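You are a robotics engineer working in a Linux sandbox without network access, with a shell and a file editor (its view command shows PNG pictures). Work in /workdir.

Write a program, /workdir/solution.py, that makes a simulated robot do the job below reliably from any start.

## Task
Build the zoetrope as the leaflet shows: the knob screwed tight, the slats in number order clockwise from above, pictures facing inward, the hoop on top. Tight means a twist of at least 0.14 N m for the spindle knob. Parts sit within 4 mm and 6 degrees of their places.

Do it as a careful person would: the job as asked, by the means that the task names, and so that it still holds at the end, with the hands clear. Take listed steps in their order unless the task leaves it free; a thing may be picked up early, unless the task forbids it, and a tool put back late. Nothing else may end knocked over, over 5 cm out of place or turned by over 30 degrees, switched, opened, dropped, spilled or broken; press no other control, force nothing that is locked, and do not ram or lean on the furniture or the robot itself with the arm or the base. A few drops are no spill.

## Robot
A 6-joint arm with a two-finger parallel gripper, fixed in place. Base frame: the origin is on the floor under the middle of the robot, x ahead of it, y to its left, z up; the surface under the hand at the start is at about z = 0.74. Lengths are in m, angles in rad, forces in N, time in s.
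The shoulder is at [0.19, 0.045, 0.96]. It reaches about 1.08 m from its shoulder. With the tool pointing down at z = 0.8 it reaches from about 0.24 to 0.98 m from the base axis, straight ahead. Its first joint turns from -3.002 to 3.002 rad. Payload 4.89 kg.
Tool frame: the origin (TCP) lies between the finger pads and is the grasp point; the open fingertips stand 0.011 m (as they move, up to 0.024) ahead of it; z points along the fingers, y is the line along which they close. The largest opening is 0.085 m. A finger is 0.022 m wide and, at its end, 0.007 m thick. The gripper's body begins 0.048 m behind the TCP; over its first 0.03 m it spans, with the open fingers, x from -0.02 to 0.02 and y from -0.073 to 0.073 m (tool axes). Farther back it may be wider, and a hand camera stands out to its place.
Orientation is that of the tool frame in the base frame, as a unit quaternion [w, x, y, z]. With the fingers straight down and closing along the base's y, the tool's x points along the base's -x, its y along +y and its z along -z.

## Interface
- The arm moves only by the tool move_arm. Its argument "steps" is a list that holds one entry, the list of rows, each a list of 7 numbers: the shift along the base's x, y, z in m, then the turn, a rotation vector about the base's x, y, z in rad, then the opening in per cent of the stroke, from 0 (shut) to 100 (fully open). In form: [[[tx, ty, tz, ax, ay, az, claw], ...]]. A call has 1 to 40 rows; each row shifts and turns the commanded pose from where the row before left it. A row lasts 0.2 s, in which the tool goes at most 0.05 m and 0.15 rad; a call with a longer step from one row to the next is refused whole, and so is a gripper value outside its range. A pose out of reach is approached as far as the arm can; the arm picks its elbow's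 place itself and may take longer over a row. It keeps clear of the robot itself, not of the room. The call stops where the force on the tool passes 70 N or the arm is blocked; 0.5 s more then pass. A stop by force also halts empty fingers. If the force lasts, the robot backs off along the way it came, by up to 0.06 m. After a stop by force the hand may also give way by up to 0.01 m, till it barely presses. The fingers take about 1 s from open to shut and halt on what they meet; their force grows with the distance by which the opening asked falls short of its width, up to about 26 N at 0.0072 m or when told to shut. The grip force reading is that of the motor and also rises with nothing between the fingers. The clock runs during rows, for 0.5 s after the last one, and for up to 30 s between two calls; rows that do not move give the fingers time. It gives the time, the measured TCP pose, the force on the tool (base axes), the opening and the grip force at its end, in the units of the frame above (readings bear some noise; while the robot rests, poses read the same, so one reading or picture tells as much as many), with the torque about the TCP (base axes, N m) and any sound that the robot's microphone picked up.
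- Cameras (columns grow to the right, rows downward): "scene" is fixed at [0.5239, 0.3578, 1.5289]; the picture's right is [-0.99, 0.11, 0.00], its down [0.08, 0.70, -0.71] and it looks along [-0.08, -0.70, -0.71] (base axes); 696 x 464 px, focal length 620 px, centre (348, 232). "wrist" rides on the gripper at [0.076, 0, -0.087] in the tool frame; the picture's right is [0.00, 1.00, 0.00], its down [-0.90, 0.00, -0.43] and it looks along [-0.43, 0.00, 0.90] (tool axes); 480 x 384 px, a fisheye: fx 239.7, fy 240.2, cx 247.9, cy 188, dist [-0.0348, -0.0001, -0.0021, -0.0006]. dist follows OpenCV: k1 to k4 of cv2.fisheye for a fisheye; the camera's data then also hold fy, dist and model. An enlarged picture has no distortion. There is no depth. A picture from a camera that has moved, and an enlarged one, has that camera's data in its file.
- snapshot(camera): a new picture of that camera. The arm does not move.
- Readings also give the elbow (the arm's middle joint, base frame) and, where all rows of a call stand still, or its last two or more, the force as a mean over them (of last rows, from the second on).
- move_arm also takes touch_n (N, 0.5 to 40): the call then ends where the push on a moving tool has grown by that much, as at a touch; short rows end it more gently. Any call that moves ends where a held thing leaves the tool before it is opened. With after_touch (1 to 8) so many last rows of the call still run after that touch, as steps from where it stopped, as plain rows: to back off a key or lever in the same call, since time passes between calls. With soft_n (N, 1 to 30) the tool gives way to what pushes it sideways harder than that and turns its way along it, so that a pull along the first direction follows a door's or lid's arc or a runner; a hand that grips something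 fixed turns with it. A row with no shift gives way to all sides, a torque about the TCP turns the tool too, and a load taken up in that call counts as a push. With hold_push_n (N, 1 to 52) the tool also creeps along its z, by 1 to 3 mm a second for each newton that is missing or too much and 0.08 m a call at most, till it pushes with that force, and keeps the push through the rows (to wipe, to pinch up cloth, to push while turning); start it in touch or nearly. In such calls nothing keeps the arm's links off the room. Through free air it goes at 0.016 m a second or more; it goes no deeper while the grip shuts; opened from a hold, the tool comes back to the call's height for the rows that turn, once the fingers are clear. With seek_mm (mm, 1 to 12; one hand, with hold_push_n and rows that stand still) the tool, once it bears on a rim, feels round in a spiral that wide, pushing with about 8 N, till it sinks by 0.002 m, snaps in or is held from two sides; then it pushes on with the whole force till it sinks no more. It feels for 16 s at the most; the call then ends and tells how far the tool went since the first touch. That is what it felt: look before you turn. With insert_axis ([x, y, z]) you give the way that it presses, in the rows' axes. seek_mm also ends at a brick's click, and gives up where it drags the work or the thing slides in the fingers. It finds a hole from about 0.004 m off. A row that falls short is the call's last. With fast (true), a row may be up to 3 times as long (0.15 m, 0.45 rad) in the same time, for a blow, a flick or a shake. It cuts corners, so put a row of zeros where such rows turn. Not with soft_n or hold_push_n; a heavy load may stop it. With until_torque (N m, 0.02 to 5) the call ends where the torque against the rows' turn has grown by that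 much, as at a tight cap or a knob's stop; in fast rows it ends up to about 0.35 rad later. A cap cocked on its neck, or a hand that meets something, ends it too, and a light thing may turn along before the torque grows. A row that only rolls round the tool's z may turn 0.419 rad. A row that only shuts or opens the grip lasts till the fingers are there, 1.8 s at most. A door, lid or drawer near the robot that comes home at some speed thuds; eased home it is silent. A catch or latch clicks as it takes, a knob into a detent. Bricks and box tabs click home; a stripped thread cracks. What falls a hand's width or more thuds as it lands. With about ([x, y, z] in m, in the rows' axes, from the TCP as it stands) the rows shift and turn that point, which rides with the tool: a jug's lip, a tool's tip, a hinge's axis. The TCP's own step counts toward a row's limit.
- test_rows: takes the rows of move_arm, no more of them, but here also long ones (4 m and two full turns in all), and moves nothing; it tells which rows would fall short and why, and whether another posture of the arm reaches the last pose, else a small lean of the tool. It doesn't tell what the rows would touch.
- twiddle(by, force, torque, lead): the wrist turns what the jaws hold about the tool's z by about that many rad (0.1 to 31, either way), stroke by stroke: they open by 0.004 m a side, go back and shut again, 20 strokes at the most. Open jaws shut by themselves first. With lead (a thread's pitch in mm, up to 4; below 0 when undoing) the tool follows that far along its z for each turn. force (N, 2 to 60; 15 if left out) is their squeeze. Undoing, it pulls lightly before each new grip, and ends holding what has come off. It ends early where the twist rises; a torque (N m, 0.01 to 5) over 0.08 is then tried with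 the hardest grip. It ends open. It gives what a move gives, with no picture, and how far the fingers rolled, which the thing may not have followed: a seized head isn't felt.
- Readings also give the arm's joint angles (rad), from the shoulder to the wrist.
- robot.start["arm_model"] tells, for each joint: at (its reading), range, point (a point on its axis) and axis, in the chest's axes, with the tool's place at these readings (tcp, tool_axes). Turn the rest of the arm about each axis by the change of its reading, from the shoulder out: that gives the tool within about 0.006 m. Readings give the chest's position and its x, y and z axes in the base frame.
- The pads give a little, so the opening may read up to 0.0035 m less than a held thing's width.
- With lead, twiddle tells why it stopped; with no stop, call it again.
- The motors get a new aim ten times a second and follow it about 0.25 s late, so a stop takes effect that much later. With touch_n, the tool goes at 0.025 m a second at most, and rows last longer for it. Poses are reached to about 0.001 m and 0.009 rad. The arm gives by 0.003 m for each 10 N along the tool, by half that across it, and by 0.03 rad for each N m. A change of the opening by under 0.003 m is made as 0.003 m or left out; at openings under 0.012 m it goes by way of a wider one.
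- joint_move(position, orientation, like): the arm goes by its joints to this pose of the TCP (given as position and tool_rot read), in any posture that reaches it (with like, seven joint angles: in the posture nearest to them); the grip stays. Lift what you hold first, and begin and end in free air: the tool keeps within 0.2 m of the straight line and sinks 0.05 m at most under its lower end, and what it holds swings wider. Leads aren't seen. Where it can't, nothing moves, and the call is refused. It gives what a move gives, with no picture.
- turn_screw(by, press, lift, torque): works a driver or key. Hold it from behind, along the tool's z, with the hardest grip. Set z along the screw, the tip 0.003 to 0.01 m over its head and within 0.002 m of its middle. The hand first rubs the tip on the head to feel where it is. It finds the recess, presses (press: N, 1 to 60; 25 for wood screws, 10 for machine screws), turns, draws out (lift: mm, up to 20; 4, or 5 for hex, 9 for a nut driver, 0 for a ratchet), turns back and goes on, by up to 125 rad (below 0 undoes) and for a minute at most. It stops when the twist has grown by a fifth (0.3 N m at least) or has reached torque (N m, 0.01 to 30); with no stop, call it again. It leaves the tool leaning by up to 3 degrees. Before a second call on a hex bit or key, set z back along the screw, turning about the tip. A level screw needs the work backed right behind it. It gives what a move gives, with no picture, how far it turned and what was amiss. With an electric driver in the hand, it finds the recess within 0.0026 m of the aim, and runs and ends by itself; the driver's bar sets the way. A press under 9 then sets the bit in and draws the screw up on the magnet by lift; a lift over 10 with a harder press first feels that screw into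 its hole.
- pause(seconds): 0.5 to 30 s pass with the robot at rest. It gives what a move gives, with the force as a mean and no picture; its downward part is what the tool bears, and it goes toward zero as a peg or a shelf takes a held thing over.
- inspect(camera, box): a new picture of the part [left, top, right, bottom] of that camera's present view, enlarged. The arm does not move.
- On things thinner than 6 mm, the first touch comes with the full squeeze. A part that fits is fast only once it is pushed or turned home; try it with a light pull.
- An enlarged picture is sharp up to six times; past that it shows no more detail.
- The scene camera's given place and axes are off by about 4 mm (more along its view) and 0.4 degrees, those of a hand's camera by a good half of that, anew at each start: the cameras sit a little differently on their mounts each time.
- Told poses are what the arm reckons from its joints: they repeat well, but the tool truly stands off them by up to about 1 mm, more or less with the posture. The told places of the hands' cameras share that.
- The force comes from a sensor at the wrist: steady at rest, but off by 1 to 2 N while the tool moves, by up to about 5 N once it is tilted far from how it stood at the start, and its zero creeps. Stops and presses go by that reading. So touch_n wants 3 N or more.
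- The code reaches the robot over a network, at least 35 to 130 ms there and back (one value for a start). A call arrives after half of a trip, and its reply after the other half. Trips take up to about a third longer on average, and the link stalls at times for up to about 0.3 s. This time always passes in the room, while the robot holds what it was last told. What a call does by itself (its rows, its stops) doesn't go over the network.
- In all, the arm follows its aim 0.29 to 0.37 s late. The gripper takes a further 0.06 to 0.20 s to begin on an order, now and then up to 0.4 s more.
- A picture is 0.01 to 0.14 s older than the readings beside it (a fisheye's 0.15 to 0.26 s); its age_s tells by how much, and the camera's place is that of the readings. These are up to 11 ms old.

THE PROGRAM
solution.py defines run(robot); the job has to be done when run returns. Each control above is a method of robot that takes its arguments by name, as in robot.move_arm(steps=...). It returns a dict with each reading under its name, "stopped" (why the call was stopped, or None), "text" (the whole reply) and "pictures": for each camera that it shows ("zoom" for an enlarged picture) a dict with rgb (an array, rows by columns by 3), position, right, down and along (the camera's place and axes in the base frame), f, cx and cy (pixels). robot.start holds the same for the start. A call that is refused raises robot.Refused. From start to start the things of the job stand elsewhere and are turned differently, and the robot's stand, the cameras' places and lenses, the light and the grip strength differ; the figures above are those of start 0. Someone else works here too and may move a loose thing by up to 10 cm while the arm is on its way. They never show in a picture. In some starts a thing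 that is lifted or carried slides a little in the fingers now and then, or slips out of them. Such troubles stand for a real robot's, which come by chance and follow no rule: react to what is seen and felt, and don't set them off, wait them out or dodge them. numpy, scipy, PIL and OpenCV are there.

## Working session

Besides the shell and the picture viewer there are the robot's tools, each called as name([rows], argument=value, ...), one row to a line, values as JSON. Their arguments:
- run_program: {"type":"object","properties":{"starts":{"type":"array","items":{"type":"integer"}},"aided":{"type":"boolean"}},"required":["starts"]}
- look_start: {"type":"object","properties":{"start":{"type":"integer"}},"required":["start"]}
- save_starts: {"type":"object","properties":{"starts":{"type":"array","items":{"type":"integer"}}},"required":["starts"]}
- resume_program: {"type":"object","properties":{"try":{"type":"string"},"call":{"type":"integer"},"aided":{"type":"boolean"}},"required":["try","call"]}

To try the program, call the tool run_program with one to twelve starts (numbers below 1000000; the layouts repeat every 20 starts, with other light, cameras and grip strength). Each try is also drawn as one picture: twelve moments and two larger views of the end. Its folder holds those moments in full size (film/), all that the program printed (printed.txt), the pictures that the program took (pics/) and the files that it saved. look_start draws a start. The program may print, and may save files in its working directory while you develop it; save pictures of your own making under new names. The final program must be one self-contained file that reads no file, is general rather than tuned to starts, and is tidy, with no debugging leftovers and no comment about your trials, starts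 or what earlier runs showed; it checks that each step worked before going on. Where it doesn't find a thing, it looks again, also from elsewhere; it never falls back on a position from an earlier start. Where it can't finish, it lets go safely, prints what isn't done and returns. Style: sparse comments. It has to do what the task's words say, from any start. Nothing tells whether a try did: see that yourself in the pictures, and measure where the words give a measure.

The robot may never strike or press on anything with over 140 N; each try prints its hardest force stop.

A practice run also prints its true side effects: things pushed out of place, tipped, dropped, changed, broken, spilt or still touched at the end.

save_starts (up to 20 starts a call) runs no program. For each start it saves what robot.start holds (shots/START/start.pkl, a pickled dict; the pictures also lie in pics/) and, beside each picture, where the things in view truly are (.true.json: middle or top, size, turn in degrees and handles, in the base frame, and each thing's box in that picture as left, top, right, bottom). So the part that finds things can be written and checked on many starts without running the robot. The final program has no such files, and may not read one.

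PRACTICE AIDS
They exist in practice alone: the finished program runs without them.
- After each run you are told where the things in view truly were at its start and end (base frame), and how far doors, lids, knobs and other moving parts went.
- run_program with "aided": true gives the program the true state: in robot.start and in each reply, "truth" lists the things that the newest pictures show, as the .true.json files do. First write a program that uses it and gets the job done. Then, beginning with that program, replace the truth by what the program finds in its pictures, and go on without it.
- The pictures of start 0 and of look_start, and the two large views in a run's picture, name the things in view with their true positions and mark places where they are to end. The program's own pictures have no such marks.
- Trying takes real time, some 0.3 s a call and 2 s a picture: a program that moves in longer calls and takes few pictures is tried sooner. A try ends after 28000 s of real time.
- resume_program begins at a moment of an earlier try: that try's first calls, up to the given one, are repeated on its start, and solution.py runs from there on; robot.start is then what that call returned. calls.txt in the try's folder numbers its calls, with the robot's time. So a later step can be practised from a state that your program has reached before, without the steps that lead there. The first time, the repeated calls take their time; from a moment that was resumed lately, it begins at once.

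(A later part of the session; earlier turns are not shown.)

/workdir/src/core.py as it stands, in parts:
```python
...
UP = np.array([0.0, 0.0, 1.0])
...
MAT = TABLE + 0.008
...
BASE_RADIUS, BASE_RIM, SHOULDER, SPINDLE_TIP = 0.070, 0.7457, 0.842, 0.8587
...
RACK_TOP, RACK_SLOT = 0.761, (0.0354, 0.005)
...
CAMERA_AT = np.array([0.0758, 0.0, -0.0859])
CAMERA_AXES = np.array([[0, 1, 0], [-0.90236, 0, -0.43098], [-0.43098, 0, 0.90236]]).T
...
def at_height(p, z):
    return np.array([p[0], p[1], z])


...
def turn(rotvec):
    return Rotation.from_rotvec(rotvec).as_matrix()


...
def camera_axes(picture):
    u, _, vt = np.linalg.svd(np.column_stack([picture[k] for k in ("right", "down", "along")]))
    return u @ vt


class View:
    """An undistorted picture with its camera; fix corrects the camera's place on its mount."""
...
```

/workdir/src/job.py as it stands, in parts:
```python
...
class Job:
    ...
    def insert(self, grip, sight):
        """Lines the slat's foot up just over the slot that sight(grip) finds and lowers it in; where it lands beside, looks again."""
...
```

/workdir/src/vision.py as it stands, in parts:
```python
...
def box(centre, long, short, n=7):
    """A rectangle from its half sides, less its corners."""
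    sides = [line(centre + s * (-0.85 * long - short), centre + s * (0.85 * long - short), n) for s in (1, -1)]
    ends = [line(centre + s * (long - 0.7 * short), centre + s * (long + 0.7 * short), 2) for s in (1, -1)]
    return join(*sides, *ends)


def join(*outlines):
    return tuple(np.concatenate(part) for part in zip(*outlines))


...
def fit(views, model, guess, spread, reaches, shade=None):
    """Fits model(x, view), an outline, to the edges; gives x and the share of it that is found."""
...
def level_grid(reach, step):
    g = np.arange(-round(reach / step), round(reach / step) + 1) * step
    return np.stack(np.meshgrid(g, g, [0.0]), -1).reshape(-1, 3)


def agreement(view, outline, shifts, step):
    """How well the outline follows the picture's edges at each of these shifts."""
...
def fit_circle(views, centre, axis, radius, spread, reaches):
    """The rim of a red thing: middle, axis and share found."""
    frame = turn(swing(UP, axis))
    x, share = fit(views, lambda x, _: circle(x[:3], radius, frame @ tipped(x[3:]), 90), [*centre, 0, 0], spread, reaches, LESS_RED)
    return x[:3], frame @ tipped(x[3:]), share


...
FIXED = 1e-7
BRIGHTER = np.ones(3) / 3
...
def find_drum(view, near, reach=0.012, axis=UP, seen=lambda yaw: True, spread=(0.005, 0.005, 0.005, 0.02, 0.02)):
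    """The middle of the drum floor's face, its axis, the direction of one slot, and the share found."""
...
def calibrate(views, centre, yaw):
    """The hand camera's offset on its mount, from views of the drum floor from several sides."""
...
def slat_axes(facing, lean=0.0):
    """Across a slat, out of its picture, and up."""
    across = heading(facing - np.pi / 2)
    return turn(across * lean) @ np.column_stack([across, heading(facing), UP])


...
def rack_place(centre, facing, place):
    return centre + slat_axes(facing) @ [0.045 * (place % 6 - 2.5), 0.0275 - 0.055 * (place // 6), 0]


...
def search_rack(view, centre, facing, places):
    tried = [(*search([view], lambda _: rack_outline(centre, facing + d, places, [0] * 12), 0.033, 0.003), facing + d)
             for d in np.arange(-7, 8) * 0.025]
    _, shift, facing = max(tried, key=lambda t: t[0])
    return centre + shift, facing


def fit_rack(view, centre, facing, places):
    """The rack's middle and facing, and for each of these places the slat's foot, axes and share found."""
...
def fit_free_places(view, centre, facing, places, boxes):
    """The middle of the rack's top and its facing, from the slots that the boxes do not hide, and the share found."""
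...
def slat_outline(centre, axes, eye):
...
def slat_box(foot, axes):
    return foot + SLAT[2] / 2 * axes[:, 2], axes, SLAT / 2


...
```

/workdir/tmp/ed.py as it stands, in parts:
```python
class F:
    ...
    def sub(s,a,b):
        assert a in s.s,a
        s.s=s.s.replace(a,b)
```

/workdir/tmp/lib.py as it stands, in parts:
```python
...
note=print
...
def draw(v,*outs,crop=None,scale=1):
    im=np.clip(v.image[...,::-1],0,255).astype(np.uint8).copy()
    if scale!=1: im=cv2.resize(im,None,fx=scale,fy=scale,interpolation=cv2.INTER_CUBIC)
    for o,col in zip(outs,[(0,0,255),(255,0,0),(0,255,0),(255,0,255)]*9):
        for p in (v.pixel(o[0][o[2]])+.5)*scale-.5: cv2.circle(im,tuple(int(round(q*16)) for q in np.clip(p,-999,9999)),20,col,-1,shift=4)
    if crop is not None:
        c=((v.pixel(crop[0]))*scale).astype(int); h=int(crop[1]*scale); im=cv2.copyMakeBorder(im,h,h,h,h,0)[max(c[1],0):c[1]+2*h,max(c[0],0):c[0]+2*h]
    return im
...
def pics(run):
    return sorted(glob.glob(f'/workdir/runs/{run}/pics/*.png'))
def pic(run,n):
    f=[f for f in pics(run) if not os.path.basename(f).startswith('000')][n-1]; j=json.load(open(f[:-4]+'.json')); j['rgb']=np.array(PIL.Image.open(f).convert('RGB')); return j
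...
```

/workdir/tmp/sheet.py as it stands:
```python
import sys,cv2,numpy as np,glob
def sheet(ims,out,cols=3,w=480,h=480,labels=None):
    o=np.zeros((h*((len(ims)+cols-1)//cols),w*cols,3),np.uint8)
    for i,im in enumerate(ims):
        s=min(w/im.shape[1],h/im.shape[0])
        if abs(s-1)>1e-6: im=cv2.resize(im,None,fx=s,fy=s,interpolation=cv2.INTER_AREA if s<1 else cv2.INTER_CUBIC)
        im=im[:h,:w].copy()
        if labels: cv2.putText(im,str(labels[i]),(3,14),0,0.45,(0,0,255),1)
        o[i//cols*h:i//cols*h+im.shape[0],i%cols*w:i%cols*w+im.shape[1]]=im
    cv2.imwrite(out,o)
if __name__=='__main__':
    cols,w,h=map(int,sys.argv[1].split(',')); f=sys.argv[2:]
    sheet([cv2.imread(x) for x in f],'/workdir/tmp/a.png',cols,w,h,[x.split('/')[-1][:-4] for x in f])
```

run_program(starts=[84,96])

```text
start 84: the program ran to its end; ended at 1093 s after 811 calls; force stops 0; side effects: none; picture: runs/032_start84/film.png
truly, at the start (base frame, m): wooden column middle [0.585, -0.537, 0.755], turned 52.0 degrees; brass collar middle [0.682, -0.336, 0.752], turned -135.0 degrees; ball bearing middle [0.645, -0.445, 0.75], turned 64.0 degrees; drum floor middle [0.507, -0.305, 0.762], turned -29.0 degrees; brass collar middle [0.269, -0.368, 0.744], turned -111.0 degrees; picture slat middle [0.209, -0.826, 0.793], turned -135.0 degrees; picture slat middle [0.202, -0.755, 0.793], turned -135.0 degrees; picture slat middle [0.146, -0.889, 0.793], turned -135.0 degrees; picture slat middle [0.075, -0.882, 0.793], turned -135.0 degrees; picture slat middle [0.138, -0.819, 0.793], turned -135.0 degrees; picture slat middle [0.177, -0.857, 0.793], turned -135.0 degrees; picture slat middle [0.234, -0.723, 0.793], turned -135.0 degrees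; picture slat middle [0.241, -0.794, 0.793], turned -135.0 degrees; picture slat middle [0.107, -0.85, 0.793], turned -135.0 degrees; picture slat middle [0.114, -0.921, 0.793], turned -135.0 degrees; picture slat middle [0.17, -0.787, 0.793], turned -135.0 degrees
truly, at the end (base frame, m): drum floor middle [0.332, -0.55, 0.819], turned -106.0 degrees; brass collar middle [0.333, -0.55, 0.838], turned -129.0 degrees; picture slat middle [0.26, -0.567, 0.854], turned 104.0 degrees; picture slat middle [0.261, -0.529, 0.854], turned 74.0 degrees; picture slat middle [0.281, -0.496, 0.854], turned 44.0 degrees; picture slat middle [0.315, -0.478, 0.854], turned 14.0 degrees; picture slat middle [0.353, -0.479, 0.854], turned -16.0 degrees; picture slat middle [0.386, -0.499, 0.854], turned -46.0 degrees; picture slat middle [0.404, -0.533, 0.854], turned -76.0 degrees; picture slat middle [0.402, -0.57, 0.854], turned -106.0 degrees; picture slat middle [0.383, -0.603, 0.854], turned -136.0 degrees; picture slat middle [0.35, -0.622, 0.854], turned -166.0 degrees; picture slat middle [0.311, -0.621, 0.854], turned 164.0 degrees; picture slat middle [0.279, -0.601, 0.854], turned 134.0 degrees; top hoop middle [0.332, -0.55, 0.898], turned -1.0 degrees; spindle knob middle [0.332, -0.55, 0.851], turned -49.0 degrees
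Trouble with slat 2: stopped in row 4: the held thing left the tool; the commanded pose is now the measured one
Trouble with slat 2: stopped in row 4: the held thing left the tool; the commanded pose is now the measured one
Trouble with slat 2: its place in the rack is not clear
Trouble with slat 2: stopped in row 1: the held thing left the tool; the commanded pose is now the measured one
The zoetrope is built.

start 96: the program ran to its end; ended at 778 s after 535 calls; force stops 0; side effects: none; picture: runs/032_start96/film.png
truly, at the start (base frame, m): wooden column middle [0.735, -0.25, 0.755], turned -120.0 degrees; brass collar middle [0.665, -0.214, 0.752], turned -141.0 degrees; ball bearing middle [0.62, -0.376, 0.744], turned 24.0 degrees; drum floor middle [0.491, -0.201, 0.762], turned -145.0 degrees; brass collar middle [0.232, -0.321, 0.744], turned 102.0 degrees; picture slat middle [0.182, -0.71, 0.793], turned -131.0 degrees; picture slat middle [0.171, -0.64, 0.793], turned -131.0 degrees; picture slat middle [0.123, -0.777, 0.793], turned -131.0 degrees; picture slat middle [0.052, -0.775, 0.793], turned -131.0 degrees; picture slat middle [0.111, -0.707, 0.793], turned -131.0 degrees; picture slat middle [0.152, -0.744, 0.793], turned -131.0 degrees; picture slat middle [0.2, -0.606, 0.793], turned -131.0 degrees; picture slat middle [0.212, -0.676, 0.793], turned -131.0 degrees; picture slat middle [0.081, -0.741, 0.793], turned -131.0 degrees; picture slat middle [0.093, -0.811, 0.793], turned -131.0 degrees; picture slat middle [0.141, -0.674, 0.793], turned -131.0 degrees
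truly, at the end (base frame, m): brass collar middle [0.297, -0.445, 0.838], turned 85.0 degrees; drum floor middle [0.297, -0.445, 0.819], turned 134.0 degrees; picture slat middle [0.226, -0.463, 0.854], turned 104.0 degrees; picture slat middle [0.226, -0.424, 0.854], turned 74.0 degrees; picture slat middle [0.248, -0.393, 0.854], turned 44.0 degrees; picture slat middle [0.28, -0.373, 0.854], turned 14.0 degrees; picture slat middle [0.352, -0.394, 0.854], turned -46.0 degrees; picture slat middle [0.367, -0.428, 0.854], turned -76.0 degrees; picture slat middle [0.367, -0.465, 0.854], turned -106.0 degrees; picture slat middle [0.347, -0.497, 0.854], turned -136.0 degrees; picture slat middle [0.315, -0.516, 0.854], turned -166.0 degrees; picture slat middle [0.277, -0.516, 0.854], turned 164.0 degrees; picture slat middle [0.245, -0.495, 0.854], turned 134.0 degrees; top hoop middle [0.297, -0.445, 0.898], turned 77.0 degrees; spindle knob middle [0.297, -0.446, 0.851], turned -19.0 degrees; zoetrope foot middle [0.297, -0.446, 0.799], turned -135.0 degrees
Trouble with the drum floor: stopped in row 4: the held thing left the tool; the commanded pose is now the measured one
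The zoetrope is built.
```

View /workdir/runs/032_start84/film.png

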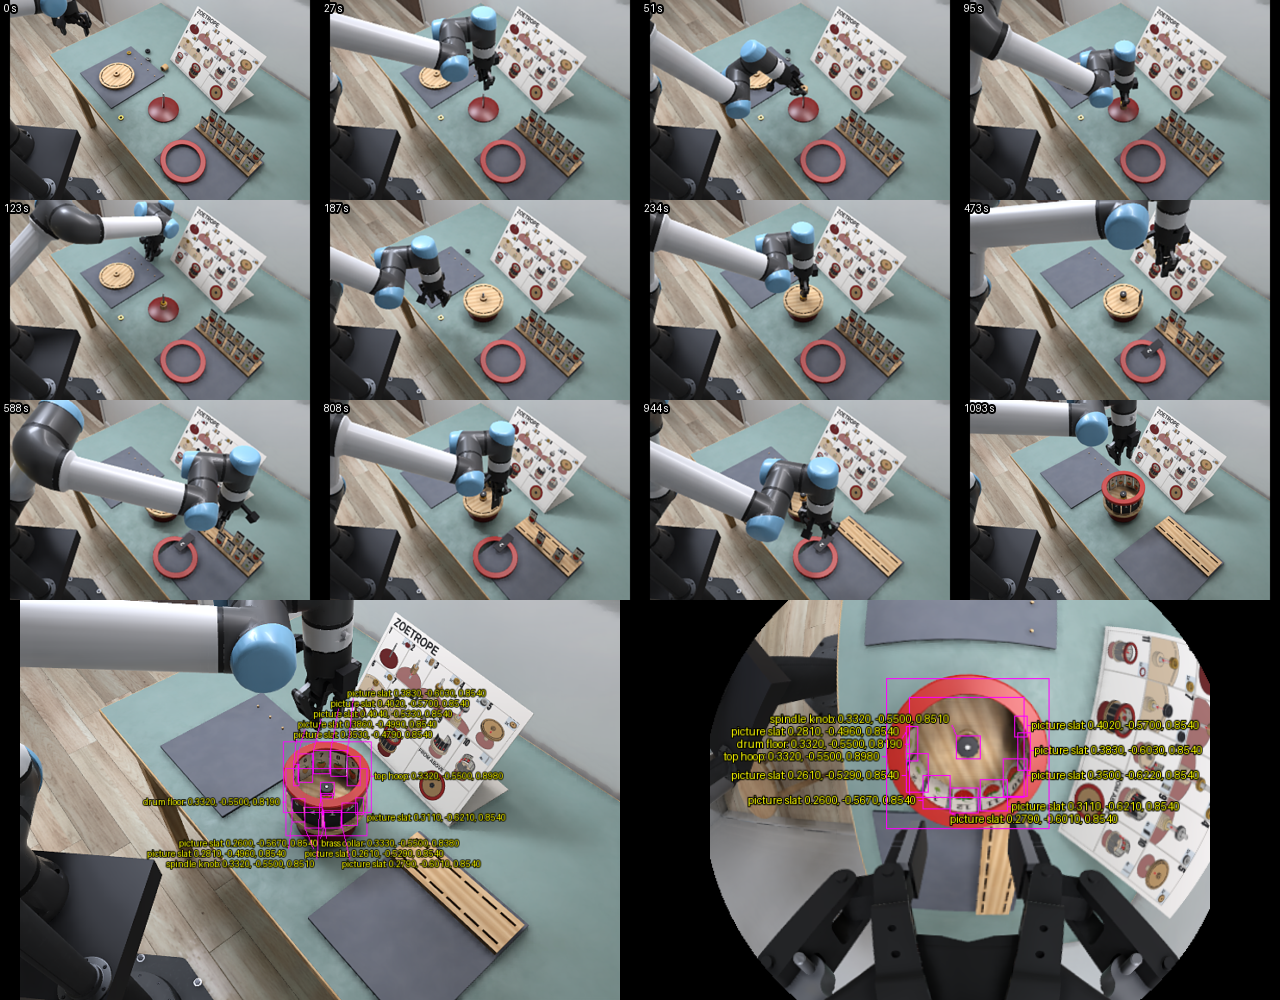

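```bash
cd /workdir; ls runs/032_start84; grep -n "left the tool" runs/032_start84/calls.txt | cut -c1-200; sed -n 1,3p runs/032_start84/calls.txt | cut -c1-300; cat tmp/lib.py
```

```text
calls.txt
film
film.png
pics
printed.txt
solution.py
1 0.1 s snapshot
2 0.7 s test_rows
3 3.2 s move_arm
import sys,pickle,glob,time,json
sys.path.insert(0,'/workdir/tmp')
from sheet import sheet
import os
note=print
for f in ('core','vision','job'):
    if os.path.exists(f'/workdir/src/{f}.py'): exec(compile(open(f'/workdir/src/{f}.py').read(),f'/workdir/src/{f}.py','exec'))
np.set_printoptions(suppress=True,linewidth=170,precision=4)
def logs(pat='011'):
    for f in sorted(glob.glob(f'/workdir/runs/{pat}_start*/log.pkl')):
        yield int(f.split('start')[1].split('/')[0]),pickle.load(open(f,'rb'))
def draw(v,*outs,crop=None,scale=1):
    im=np.clip(v.image[...,::-1],0,255).astype(np.uint8).copy()
    if scale!=1: im=cv2.resize(im,None,fx=scale,fy=scale,interpolation=cv2.INTER_CUBIC)
    for o,col in zip(outs,[(0,0,255),(255,0,0),(0,255,0),(255,0,255)]*9):
        for p in (v.pixel(o[0][o[2]])+.5)*scale-.5: cv2.circle(im,tuple(int(round(q*16)) for q in np.clip(p,-999,9999)),20,col,-1,shift=4)
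    if crop is not None:
        c=((v.pixel(crop[0]))*scale).astype(int); h=int(crop[1]*scale); im=cv2.copyMakeBorder(im,h,h,h,h,0)[max(c[1],0):c[1]+2*h,max(c[0],0):c[0]+2*h]
    return im
import PIL.Image
def pics(run):
    return sorted(glob.glob(f'/workdir/runs/{run}/pics/*.png'))
def pic(run,n):
    f=[f for f in pics(run) if not os.path.basename(f).startswith('000')][n-1]; j=json.load(open(f[:-4]+'.json')); j['rgb']=np.array(PIL.Image.open(f).convert('RGB')); return j
def state(run,i): return pickle.load(open(f'/workdir/runs/{run}/state{i}.pkl','rb'))
import re
def shot(run,n):
    """picture n as the program saw it, with tcp p and R"""
    j=pic(run,n); txt=open(f'/workdir/runs/{run}/notes.txt').read(); m=re.search(rf' p{n}\] pic (\[.*?\])',txt)
    if m: j['p']=np.array(eval(m.group(1))); j['R']=camera_axes(j)@CAMERA_AXES.T; j['position']=j['p']+j['R']@CAMERA_AT
    return j
```

```bash
cd /workdir && awk '$2>425 && $2<640' runs/032_start84/calls.txt | awk '{printf "%s:%s:%s ", $1,$2,substr($4,1,4)} END{print ""}' | fold -w 220 | head -30; ls runs/032_start84/pics | grep png | wc -l; ls runs/032_start84/pics | grep png | sed -n 35,75p | tr '\n' ' '; cat tmp/sheet.py
```

```text
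193:426.6:move 194:428.2:move 195:428.3:insp 196:429.3:move 197:430.7:move 198:431.6:move 199:433.8:move 200:435.8:move 201:437.2:move 202:438.9:move 203:439.0:insp 204:439.2:test 205:441.8:move 206:441.9:insp 207:442.1:
test 208:442.3:test 209:444.4:move 210:444.6:test 211:445.5:move 212:447.9:move 213:449.2:move 214:450.6:move 215:452.0:move 216:453.5:move 217:454.8:move 218:455.8:move 219:455.9:test 220:458.1:move 221:458.3:insp 222:4
58.7:test 223:461.1:move 224:461.2:insp 225:461.5:test 226:463.6:move 227:463.7:insp 228:463.9:test 229:466.1:move 230:466.2:insp 231:468.1:test 232:470.8:move 233:470.9:insp 234:472.6:test 235:474.8:move 236:474.9:insp 
237:475.1:test 238:477.2:move 239:477.4:insp 240:479.1:test 241:479.3:test 242:479.4:test 243:479.6:test 244:479.7:test 245:479.9:test 246:480.0:test 247:480.1:test 248:480.3:test 249:480.4:test 250:480.6:test 251:480.7:
test 252:480.9:test 253:481.0:test 254:481.1:test 255:481.3:test 256:481.4:test 257:481.5:test 258:481.7:test 259:481.8:test 260:481.9:test 261:482.0:test 262:484.4:move 263:486.8:move 264:488.1:move 265:489.5:move 266:4
89.6:test 267:490.0:test 268:491.4:move 269:493.1:move 270:494.1:move 271:494.3:test 272:496.6:move 273:496.7:insp 274:497.1:test 275:500.1:move 276:500.2:insp 277:500.3:test 278:502.9:move 279:503.0:insp 280:505.1:test 
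281:507.3:move 282:507.4:insp 283:509.3:test 284:511.7:move 285:511.8:insp 286:511.9:test 287:514.1:move 288:514.2:insp 289:516.2:test 290:516.3:test 291:516.5:test 292:516.7:test 293:516.8:test 294:517.0:test 295:517.2:
test 296:517.3:test 297:517.5:test 298:517.6:test 299:517.8:test 300:517.9:test 301:518.1:test 302:518.2:test 303:518.3:test 304:519.3:move 305:519.5:test 306:521.6:move 307:521.7:insp 308:521.9:test 309:524.0:move 310:5
24.1:insp 311:526.0:test 312:526.1:test 313:529.2:move 314:534.0:move 315:537.3:move 316:538.7:move 317:539.6:move 318:539.8:test 319:544.1:move 320:544.3:insp 321:544.4:test 322:547.1:move 323:547.3:insp 324:549.1:test 
325:549.3:test 326:549.4:test 327:549.5:test 328:549.7:test 329:549.8:test 330:549.9:test 331:550.1:test 332:550.2:test 333:550.4:test 334:550.5:test 335:550.6:test 336:550.8:test 337:553.1:move 338:555.4:move 339:557.4:
move 340:558.8:move 341:559.0:test 342:559.1:test 343:564.3:move 344:565.6:move 345:565.8:insp 346:565.9:test 347:571.5:move 348:573.2:move 349:575.0:move 350:577.0:move 351:577.1:test 352:579.5:move 353:579.6:insp 354:5
80.0:test 355:582.3:move 356:583.7:move 357:583.8:insp 358:584.0:test 359:586.1:move 360:586.2:insp 361:588.0:test 362:591.0:move 363:591.1:insp 364:598.1:test 365:598.2:test 366:598.5:test 367:598.7:test 368:600.0:move 
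369:600.2:insp 370:606.6:test 371:609.7:move 372:609.8:insp 373:610.0:test 374:612.6:move 375:612.7:insp 376:614.5:test 377:614.7:test 378:614.8:test 379:614.9:test 380:615.1:test 381:615.2:test 382:615.4:test 383:615.6:
test 384:615.7:test 385:615.8:test 386:616.0:test 387:616.1:test 388:616.3:test 389:618.6:move 390:621.0:move 391:622.3:move 392:623.7:move 393:623.8:test 394:624.0:test 395:624.5:move 396:626.1:move 397:627.9:move 398:6
28.0:test 399:630.4:move 400:630.5:insp 401:630.8:test 402:633.2:move 403:633.3:insp 404:633.6:test 405:633.7:test 406:635.9:move 407:636.0:test 408:637.0:move 409:639.4:move 
121
189_zoom.png 206_zoom.png 209_zoom.png 212_zoom.png 215_zoom.png 228_zoom.png 236_zoom.png 239_zoom.png 255_zoom.png 258_zoom.png 261_zoom.png 264_zoom.png 267_zoom.png 271_zoom.png 274_zoom.png 308_zoom.png 312_zoom.png 315_zoom.png 318_zoom.png 321_zoom.png 324_zoom.png 343_zoom.png 346_zoom.png 357_zoom.png 360_zoom.png 383_zoom.png 391_zoom.png 395_zoom.png 398_zoom.png 402_zoom.png 408_zoom.png 411_zoom.png 414_zoom.png 440_zoom.png 443_zoom.png 455_zoom.png 464_zoom.png 467_zoom.png 479_zoom.png 486_zoom.png 490_zoom.png import sys,cv2,numpy as np,glob
def sheet(ims,out,cols=3,w=480,h=480,labels=None):
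    o=np.zeros((h*((len(ims)+cols-1)//cols),w*cols,3),np.uint8)
    for i,im in enumerate(ims):
        s=min(w/im.shape[1],h/im.shape[0])
        if abs(s-1)>1e-6: im=cv2.resize(im,None,fx=s,fy=s,interpolation=cv2.INTER_AREA if s<1 else cv2.INTER_CUBIC)
        im=im[:h,:w].copy()
        if labels: cv2.putText(im,str(labels[i]),(3,14),0,0.45,(0,0,255),1)
        o[i//cols*h:i//cols*h+im.shape[0],i%cols*w:i%cols*w+im.shape[1]]=im
    cv2.imwrite(out,o)
if __name__=='__main__':
    cols,w,h=map(int,sys.argv[1].split(',')); f=sys.argv[2:]
    sheet([cv2.imread(x) for x in f],'/workdir/tmp/a.png',cols,w,h,[x.split('/')[-1][:-4] for x in f])
```

```bash
cd /workdir && grep -c inspect runs/032_start84/calls.txt; grep inspect runs/032_start84/calls.txt | awk '{print NR":"$1":"$2}' | sed -n 36,75p | tr '\n' ' '; cat > tmp/s1.py <<'E'
from lib import *
import sys
run=sys.argv[1]; ns=eval(sys.argv[2]); w=int(sys.argv[3]) if len(sys.argv)>3 else 256
fs=[f for f in pics(run) if 'zoom' in f]
sheet([cv2.imread(fs[n-1]) for n in ns],'/workdir/tmp/a.png',1536//w,w,w,list(ns))
E
cd tmp && python3 s1.py 032_start84 'range(38,68)'
```

```text
118
36:183:413.4 37:195:428.3 38:203:439.0 39:206:441.9 40:221:458.3 41:224:461.2 42:227:463.7 43:230:466.2 44:233:470.9 45:236:474.9 46:239:477.4 47:273:496.7 48:276:500.2 49:279:503.0 50:282:507.4 51:285:511.8 52:288:514.2 53:307:521.7 54:310:524.1 55:320:544.3 56:323:547.3 57:345:565.8 58:353:579.6 59:357:583.8 60:360:586.2 61:363:591.1 62:369:600.2 63:372:609.8 64:375:612.7 65:400:630.5 66:403:633.3 67:415:648.5 68:423:660.2 69:426:663.0 70:438:677.8 71:445:688.3 72:448:691.1 73:460:705.4 74:471:719.1 75:474:722.0 
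```

View /workdir/tmp/a.png

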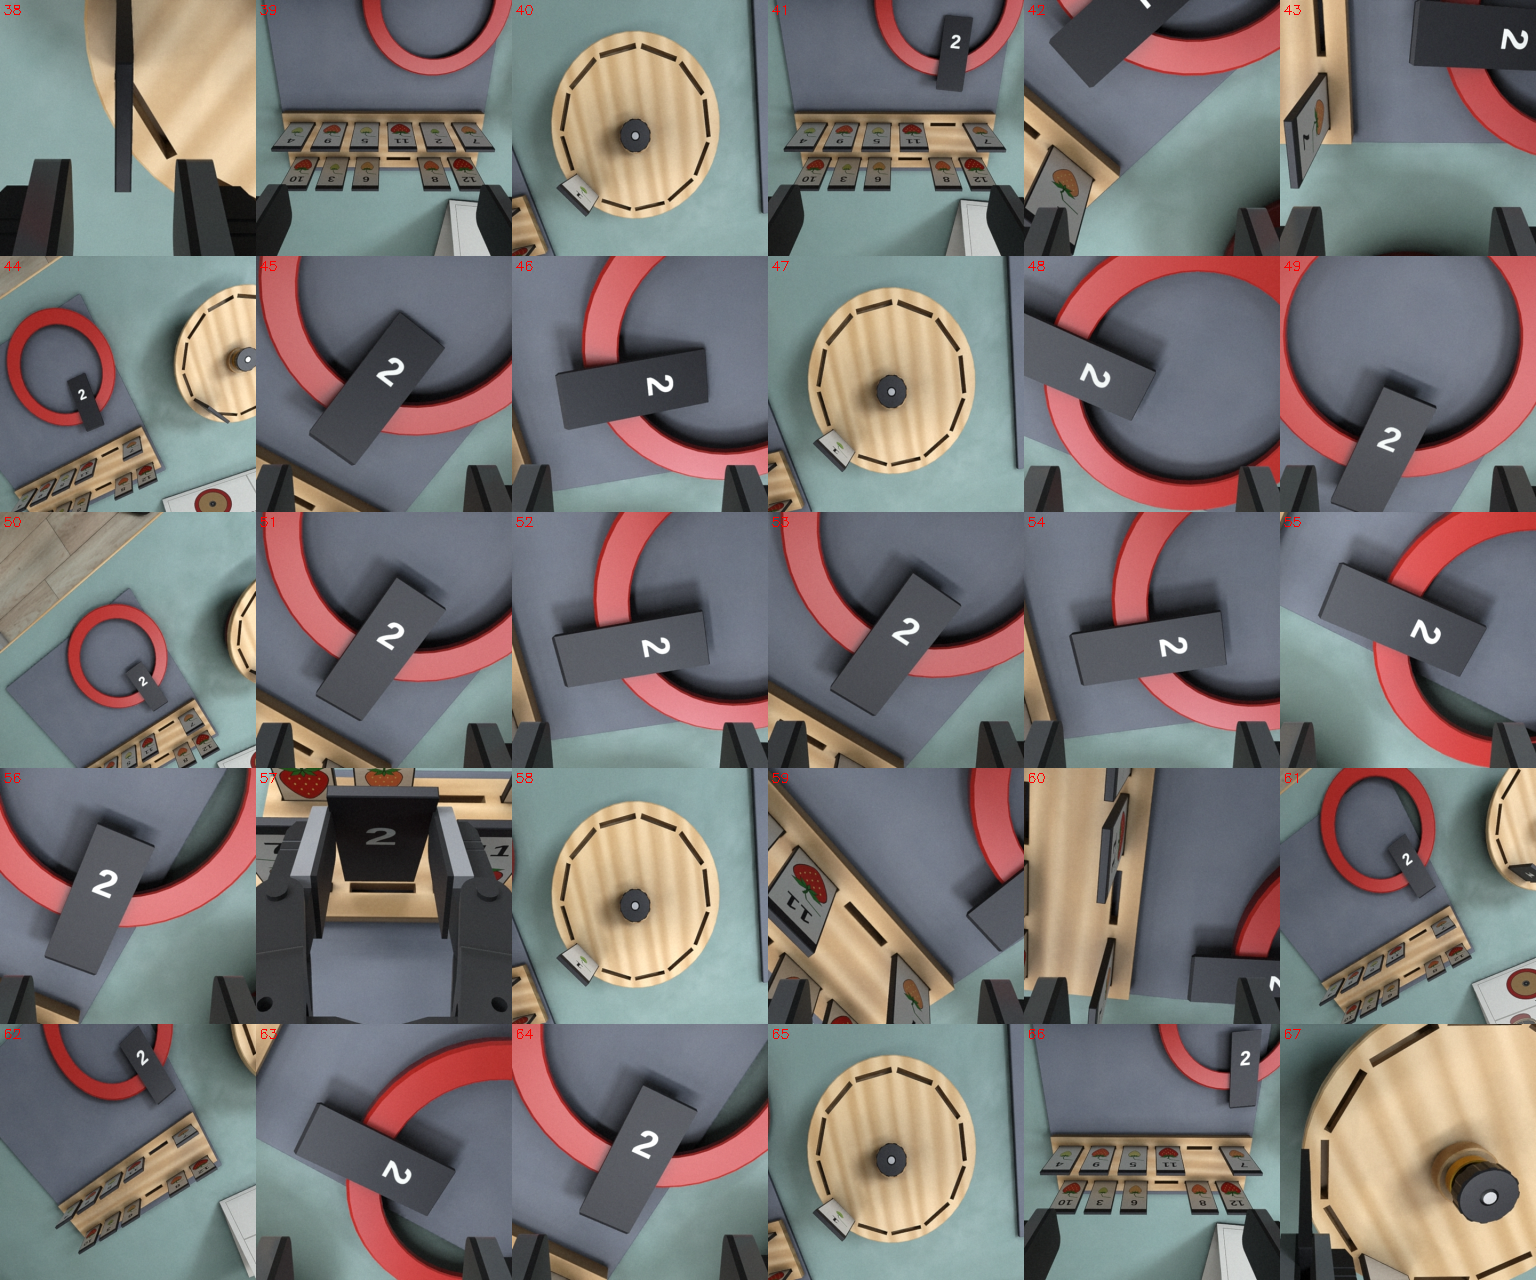

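```bash
cd /workdir && grep -h "place " runs/02[89]*/notes.txt | cut -c1-160; cat > tmp/t84.py <<'E'
from lib import *
run='032_start84'
fs=[f for f in pics(run) if 'zoom' in f]
def P(n):
    f=fs[n-1]; j=json.load(open(f[:-4]+'.json')); j['rgb']=np.array(PIL.Image.open(f).convert('RGB')); return j
c,ax,yaw,sh=find_drum(View(P(5)),np.array([.507,-.305,.764]),0.016); print(c,sh)
fix,c,sh=calibrate([View(P(n)) for n in (6,7,8,9)],c,yaw); print(fix,c,sh)
v=View(P(10),fix); rim=np.array([.332,-.55,BASE_RIM]); rim,_,sh=fit_circle([v],rim,UP,BASE_RADIUS,[0.005,0.005,0.008,FIXED,FIXED],(12,6,3,2)); print(rim,sh)
fix[:3]+=CAMERA_AXES.T@[0,0,rim[2]-BASE_RIM]
v=View(P(41),fix)
pl=[0,1,2,3,4,5,6,7,8,9,10,11]
cen,fac=search_rack(v,np.array([.158,-.822,MAT]),np.radians(135),pl)
cen,fac,sl=fit_rack(v,cen,fac,pl); print(cen,fac,[round(s[2],2) for s in sl.values()])
occ=[i for i in pl if sl[i][2]>.7]; print(occ)
cen,fac,sl=fit_rack(v,cen,fac,occ); print(cen,fac)
pickle.dump((fix,cen,fac,occ),open('/workdir/tmp/s84.pkl','wb'))
E
cd tmp && python3 t84.py
```

```text
[c39 p4] place 0 [-3.7 -0.7  0.8 -7.  38.2  0.4] 0.76 [-0.3  0.8  0.4] -0.001 1.0
[c122 p11] place 0 [-0.4 -0.8  0.7 -3.1  7.9 -8.9] 0.92 [ 0.2 -0.1  0.3] 0.001 1.0
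[c234 p23] place 0 [-3.   0.4  0.2  7.9 37.7 10.3] 0.76 [-2.5 -1.9  0.2] 0.01 0.95
[c42 p4] place 0 [-3.5 -0.   0.9 10.9 38.2 12.3] 0.74 [-2.8 -0.7 -0.1] 0.015 0.95
[c145 p11] place 0 [ -3.9  -0.9   0.9 -17.9  35.9 -12.6] 0.79 [-0.2  0.7  0.1] 0.005 1.0
[ 0.5074 -0.306   0.7603] 0.9444444444444444
[-0.0005  0.0002 -0.0026  0.0015  0.0035 -0.0019] [ 0.5065 -0.305   0.7625] 0.9259259259259259
[ 0.3322 -0.552   0.7444] 1.0
[ 0.1735 -0.8216  0.748 ] 2.3566083442295054 [1.0, 0.91, 1.0, 1.0, 0.5, 1.0, 0.95, 1.0, 1.0, 0.0, 1.0, 0.91]
[0, 1, 2, 3, 5, 6, 7, 8, 10, 11]
[ 0.1735 -0.8215  0.748 ] 2.3566341030480538
```

```bash
cd /workdir && cat > tmp/t84b.py <<'E'
from lib import *
run='032_start84'
fs=[f for f in pics(run) if 'zoom' in f]
def P(n):
    f=fs[n-1]; j=json.load(open(f[:-4]+'.json')); j['rgb']=np.array(PIL.Image.open(f).convert('RGB')); return j
fix,cen,fac,occ=pickle.load(open('/workdir/tmp/s84.pkl','rb'))
pc=P(57); v=View(pc,fix); R=camera_axes(pc)@CAMERA_AXES.T; p=np.array(pc['position'])-R@CAMERA_AT
top=at_height(rack_place(cen,fac,4),RACK_TOP)
ims=[]
for back in (0,):
    foot0,ax0=top+0.02*UP,slat_axes(fac+back)
    grip=(foot0-p)@R,R.T@ax0
    print(grip)
    def held(x): return p+R@(x[:3]+turn(x[3:])@grip[0]),R@turn(x[3:])@grip[1]
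    x,share=fit([v],lambda x,_:slat_outline(*slat_box(*held(x))[:2],v.p),np.zeros(6),[0.002,0.0005,0.002,0.01,0.1,0.01],(30,15,6,3,2),BRIGHTER)
    print(x*1e3,share)
    foot,axes=held(x)
    fing=[(p+R@[0,s*(0.034/2+0.012),-0.025],R,np.array([0.013,0.0135,0.05])) for s in (1,-1)]
    boxes=[slat_box(rack_place(cen,fac,i),slat_axes(fac)) for i in occ]
    c2,f2,found=fit_free_places(v,cen,fac,[4,9],boxes+[slat_box(foot,axes),*fing]); print((c2-cen)*1e3,f2-fac,found)
    long,short=(slat_axes(f2)[:,:2]*RACK_SLOT/2).T
    ims.append(draw(v,slat_outline(*slat_box(foot0,ax0)[:2],v.p),slat_outline(*slat_box(foot,axes)[:2],v.p),join(*[box(rack_place(c2,f2,i),long,short) for i in (4,9)]),scale=2))
cv2.imwrite('/workdir/tmp/a.png',np.hstack(ims))
E
cd tmp && python3 t84b.py
```

```text
(array([-0.0533,  0.0001,  0.063 ]), array([[ 0.005 , -0.5327,  0.8463],
       [-1.    , -0.0088,  0.0004],
       [ 0.0072, -0.8463, -0.5327]]))
[ -7.9958  -0.7917   2.1267   3.0322 -35.8343   1.1957] 0.6842105263157895
[-1.2652  1.2652 13.0114] -0.0003441238683654646 0.5555555555555556
```

View /workdir/tmp/a.png

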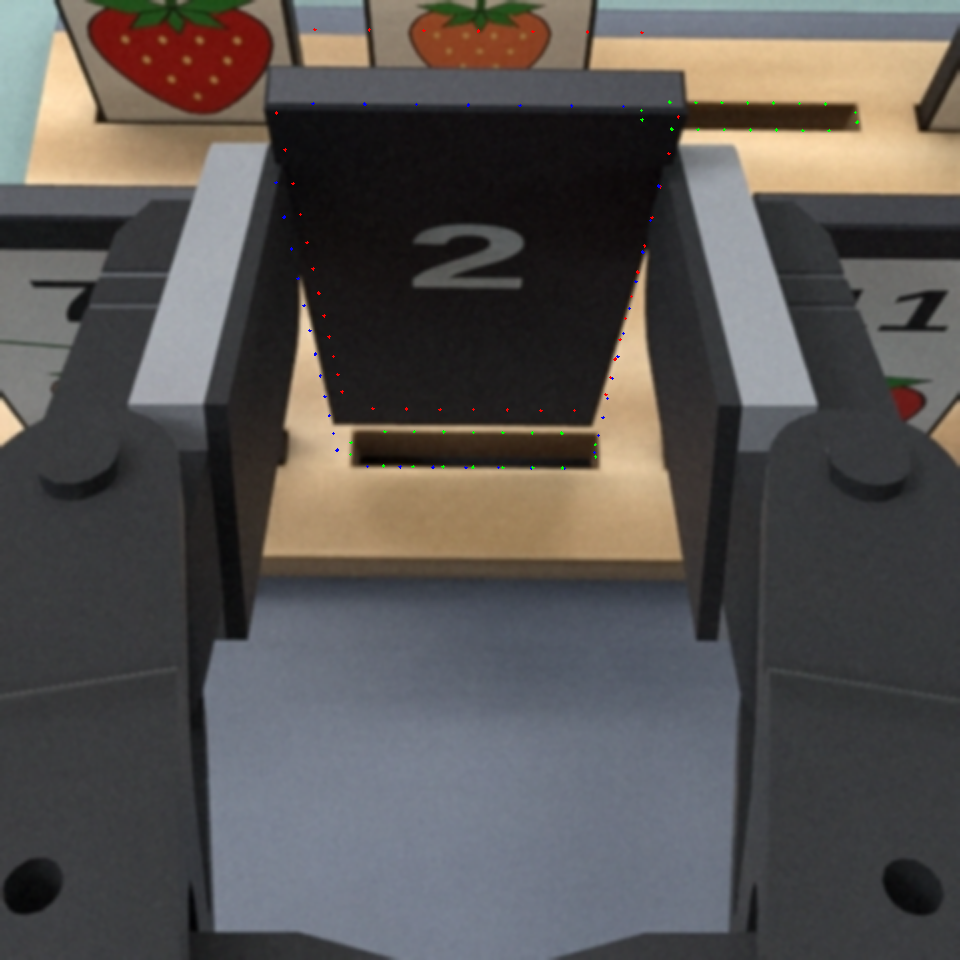

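```bash
cd /workdir && cat src/dev.py src/x_drop.py src/x.py; cat tmp/n.sh; cat tmp/ed.py; python3 -c "
import pickle,glob
s=pickle.load(open(sorted(glob.glob('runs/030_start65/state*.pkl'))[3],'rb')); print({k:(type(v).__name__) for k,v in s.items()})"
```

```text
import pickle,time
np.set_printoptions(suppress=True,linewidth=200,precision=4)
_LOG=[]; _N=[0,0]; _T0=time.time()
def note(*a):
    _LOG.append(f'[c{_N[0]} p{_N[1]}] '+' '.join(str(x) for x in a)); open('notes.txt','a').write(_LOG[-1]+'\n')
LIMIT=9999; NO_TWIDDLE=False
class _End(Exception): pass
_run=run
def run(robot):
    try: _run(robot)
    except _End: print('limit')
class _Robot:
    def __init__(s,r): s.r=r; s.start=r.start; s.Refused=r.Refused
    def __getattr__(s,k):
        f=getattr(s.r,k)
        def g(**a):
            if _N[0]>=LIMIT: raise _End()
            _N[0]+=1; o=f(**a); _N[1]+=k in('inspect','snapshot')
            if o.get('stopped') and 'touch_n' not in a and 'seek_mm' not in a and k!='twiddle': note('STOPPED',k,o['stopped'])
            return o
        return g
def dev_steps(job,steps,slats):
    job.robot=job.arm.robot=_Robot(job.robot); out=[]
    if STATE:
        import base64; d=pickle.loads(base64.b64decode(STATE)); d['spots']=[Spot(p,{[x for x in LOOKS if x.name==k][0]:v for k,v in c.items()},e) for p,c,e in d['spots']]; job.__dict__.update(d)
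    for i,(n,f) in enumerate(steps):
        def g(f=f,i=i):
            d={k:v for k,v in job.__dict__.items() if k not in('robot','arm')}; d['spots']=[(s.place,{k.name:v for k,v in s.costs.items()},s.examined) for s in d['spots']]
            pickle.dump(d,open(f'state{i}.pkl','wb')); f()
        if i in STEPS: out.append((n,g))
    return out,[s for s in out if s[0].startswith("slat ")]
# dev: drop some slats on their way, take pictures
import pickle
DROPS={1:.35,3:.6,5:.8,6:1.1,8:.15,10:1.3}
_set=Job.set_slat; _DATA=[]
def _drop(self,k,s):
    arm=self.arm; grip=self.take_slat(k); a=self.yaw-k*np.pi/6
    if s>1:
        self.bring_slat(grip,a); self.move(self.slat_pose(grip,a,0.01 if s<1.2 else -0.002,0.02 if s<1.2 else 0.006)); arm.grip(0.02)
    else:
        go=arm.go
        def cut(*poses,**o):
            rows=arm.rows(poses,0.048,0.36); n=max(1,int(s*len(rows)))
            for r in rows[n-1:]: r[6]=24.
            arm.claw=24.; arm.send(rows[:n+3],fast=True); return True
        arm.go=cut; self.bring_slat(grip,a); del arm.go
    self.taken=None; self.lost=arm.p; arm.go((at_height(arm.p,max(arm.p[2],0.97)),arm.R))
def set_slat(self,k):
    if k not in DROPS: return _set(self,k)
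    _drop(self,k,DROPS.pop(k)); self.places.pop(k); self.standing.add(k)
    c=at_height(self.lost,0.76); self.arm.claw=100.
    for h,r in((1.1,0.2),):
        self.overlook(c,r,h); T=self.robot.snapshot(camera='wrist').get('truth'); _DATA.append(dict(k=k,lost=c,n=_N[1]-1,truth=T,drum=self.drum,yaw=self.yaw,standing=set(self.standing),places=dict(self.places),rack=self.rack))
    pickle.dump(_DATA,open('log.pkl','wb'))
    self.standing.discard(k); GONE.add(k)
GONE=set()
def set_slats(self,count):
    if not self.places and not self.standing: self.read_rack()
    if self.unsure or count==12: self.count_slats()
    k=count-1
    if k not in self.standing and k not in GONE: set_slat(self,k)
Job.set_slats=set_slats
LIMIT=330
#!/bin/bash
# condensed notes of a run
for d in /workdir/runs/$1*; do echo "=== $(basename $d)"; grep -v '] pic' $d/notes.txt | grep -v "${2:-spots\|\] slot \|\] drum \[\|\] lean\|\] held\|\] slat \|grasp\|\] grip\|== slat\|\] stands\|\] fix\|tip - rim\|in hand\|\] lower\|rack\|\] seek}" | sed 's/  */ /g; s/^\[c\([0-9]*\) p\([0-9]*\)\]/\1,\2/' | cut -c1-100; done
class F:
    def __init__(s,name): s.P=f'/workdir/src/{name}.py'; s.s=open(s.P).read()
    def __enter__(s): return s
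    def __exit__(s,t,*a):
        if t is None: open(s.P,'w').write(s.s)
    def rep(s,a,b,new):
        i=s.s.index(a); j=s.s.index(b,i) if b else len(s.s); s.s=s.s[:i]+new+s.s[j:]
    def sub(s,a,b):
        assert a in s.s,a
        s.s=s.s.replace(a,b)
{'fix': 'ndarray', 'base': 'ndarray', 'drum': 'ndarray', 'hoop': 'ndarray', 'rack': 'tuple', 'side': 'ndarray', 'spare': 'ndarray', 'grounds': 'tuple', 'taken': 'NoneType', 'held_width': 'float', 'yaw': 'float64', 'spots': 'list', 'tall': 'ndarray', 'places': 'dict', 'strays': 'dict', 'standing': 'set', 'unsure': 'bool'}
```

```bash
cd /workdir && cat >> src/vision.py <<'E'


def fit_gripped_slat(view, p, R, grip):
    """A slat in the hand at this pose, which may have slid or swung between the pads: foot, axes and share found."""
    def pose(x):
        return p + R @ (x[:3] + turn(x[3:]) @ grip[0]), R @ turn(x[3:]) @ grip[1]

    def model(x, _):
        return slat_outline(*slat_box(*pose(x))[:2], view.p)

    slides, tried = level_grid(0.006, 0.0005)[:, [0, 2, 1]], []
    for swung in np.arange(-10, 11) * 0.02:
        scores = agreement(view, model(np.array([0, 0, 0, 0, swung, 0]), view), slides @ R.T, 0.0005)
        tried += [(scores[i], [*slides[i], 0, swung, 0]) for i in np.argsort(-scores)[:3]]
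    fits = [fit([view], model, x, [0.001, 0.0005, 0.001, 0.01, 0.02, 0.01], (8, 4, 2, 2), BRIGHTER) for _, x in sorted(tried, reverse=True)[:20]]
    x, share = max(fits, key=lambda f: f[1] - 0.2 * abs(f[0][4]))
    note('gripped', np.round(x * 1e3, 1), round(share, 2))  #DEV
    return *pose(x), share
E
cat > tmp/t84c.py <<'E'
from lib import *
run='032_start84'
fs=[f for f in pics(run) if 'zoom' in f]
def P(n):
    f=fs[n-1]; j=json.load(open(f[:-4]+'.json')); j['rgb']=np.array(PIL.Image.open(f).convert('RGB')); return j
fix,cen,fac,occ=pickle.load(open('/workdir/tmp/s84.pkl','rb'))
cases=[(P(57),fix,cen,fac,4)]
s=pickle.load(open('/workdir/tmp/s43.pkl','rb'))
for r,n in (('028',4),('028',11),('028',23),('029',4),('029',11)):
    d=glob.glob(f'/workdir/runs/{r}_*')[0].split('/')[-1]; cases.append((pic(d,n),s['fix'],*s['rack'],0))
ims=[]
for pc,fix,cen,fac,pl in cases:
    v=View(pc,fix); R=camera_axes(pc)@CAMERA_AXES.T; p=np.array(pc['position'])-R@CAMERA_AT
    top=at_height(rack_place(cen,fac,pl),RACK_TOP)
    foot0,ax0=top+0.02*UP,slat_axes(fac)
    grip=(foot0-p)@R,R.T@ax0
    t=time.time(); foot,axes,sh=fit_gripped_slat(v,p,R,grip); print((foot-foot0)@ax0*1e3,time.time()-t)
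    ims.append(draw(v,slat_outline(*slat_box(foot0,ax0)[:2],v.p),slat_outline(*slat_box(foot,axes)[:2],v.p),scale=2)[:640,160:800])
sheet(ims,'/workdir/tmp/a.png',3,512,512)
E
cd tmp && python3 t84c.py
```

```text
gripped [-5.4 -1.1 -3.   2.6 48.4 -0.6] 0.79
[ 1.2438  1.6219 -1.6519] 0.18517804145812988
gripped [-5.  0. -6.  0.  0.  0.] 0.0
[ 4.8759 -1.1198  5.9983] 0.18559503555297852
gripped [-5.  0. -6.  0.  0.  0.] 0.0
[-4.2577  2.6697  5.9778] 0.18754935264587402
gripped [-5.  0. -6.  0.  0.  0.] 0.0
[ 0.539  -4.9944  5.9805] 0.1798844337463379
gripped [-5.  0. -6.  0.  0.  0.] 0.0
[-1.1002 -4.8781  5.9993] 0.18157458305358887
gripped [-5.  0. -6.  0.  0.  0.] 0.0
[-4.2229  2.6561  6.0085] 0.18459820747375488
```

View /workdir/tmp/a.png

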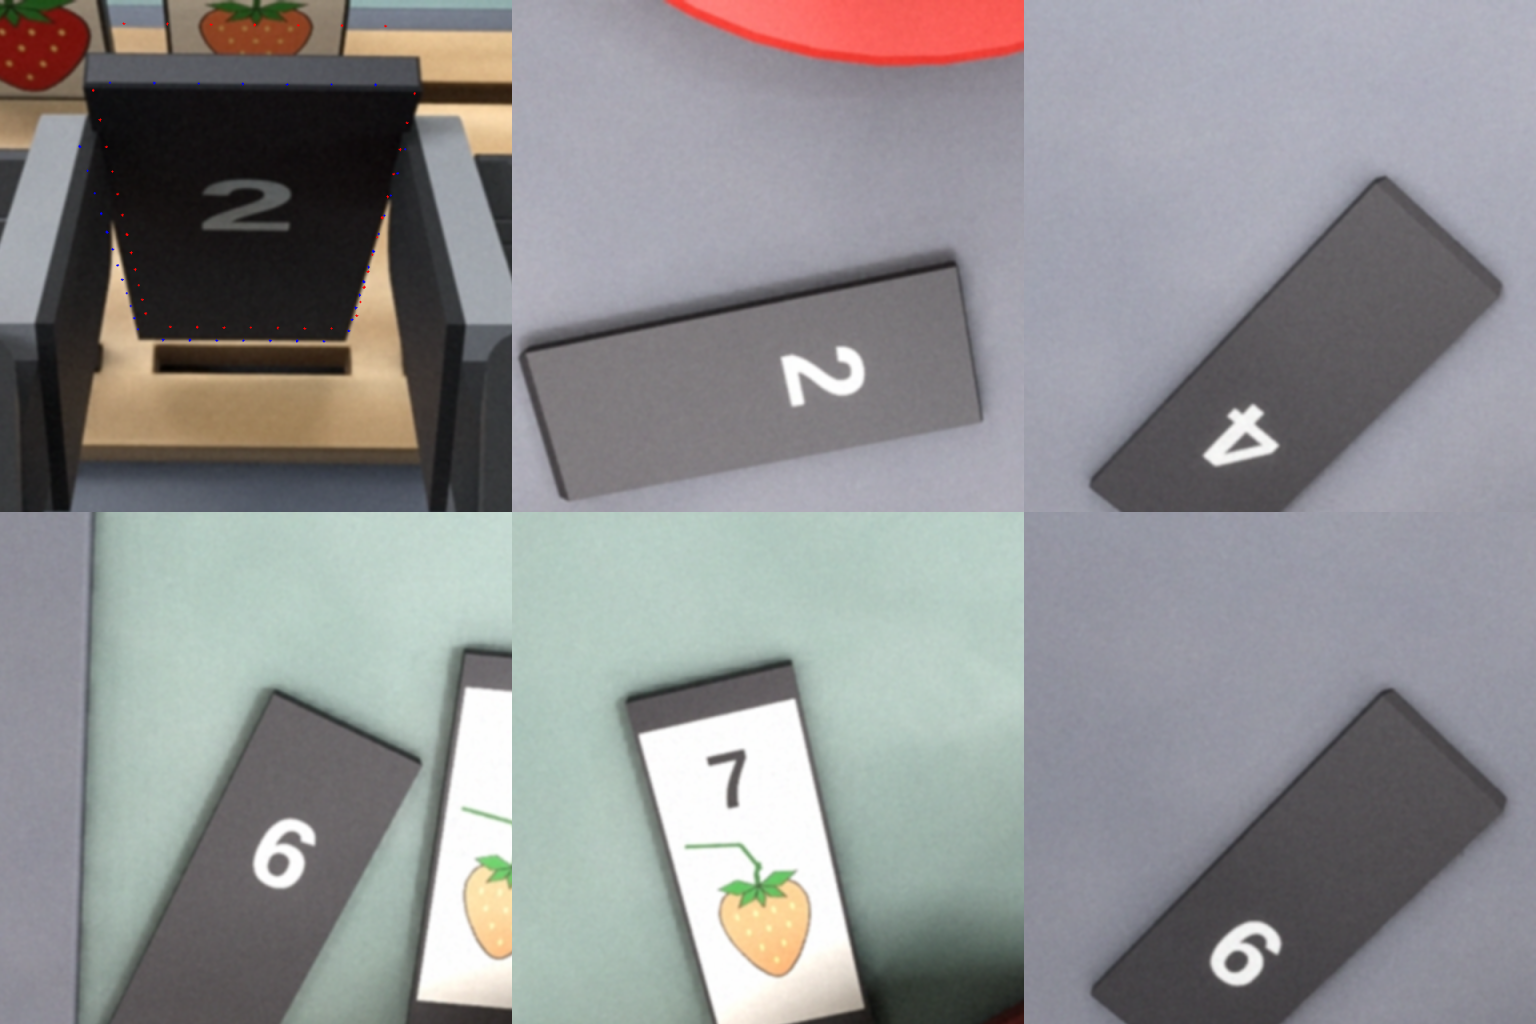

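```bash
cd /workdir && python3 - <<'E'
import sys; sys.path.insert(0,'tmp')
from ed import F
with F('vision') as f:
    f.sub("""        return slat_outline(*slat_box(*pose(x))[:2], view.p)

    slides""","""        centre, axes, _ = slat_box(*pose(x))
        in_front = centre + (view.p - centre) @ axes[:, 1] * axes[:, 1]
        return join(slat_outline(centre, axes, view.p), slat_outline(centre, axes, in_front))

    slides""")
E
ls runs/028*/pics | grep png | head -8 | tr '\n' ' '; sed -i "s/pic(d,n)/pic(d,n+1)/" tmp/t84c.py; cd tmp; python3 t84c.py
```

```text
415_zoom.png 418_zoom.png 421_zoom.png 424_zoom.png 455_zoom.png 474_zoom.png 484_zoom.png 487_zoom.png gripped [-1.4 -0.1 -2.7 14.   9.6  7.7] 0.82
[1.3976 2.2785 0.483 ] 0.33470821380615234
gripped [-0.1 -0.5 -0.3  4.5  2.3 14.6] 0.86
[1.4973 0.115  0.1799] 0.3235349655151367
gripped [ -2.7  -1.   -2.   -1.8   4.7 -15.1] 0.8
[ 0.0604  2.7314 -1.0529] 0.31981921195983887
gripped [-2.1  0.4 -1.   4.9 12.3  7.5] 0.87
[ 0.2729  0.9735 -1.1167] 0.32683610916137695
gripped [-0.5 -0.7 -0.1  5.5 11.2  5.8] 0.88
[ 1.3611 -0.5008 -0.152 ] 0.32665061950683594
gripped [ -1.6   2.6   0.5   2.8  -3.4 -13.2] 0.67
[-3.0722  0.6517 -1.7433] 0.32316136360168457
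```

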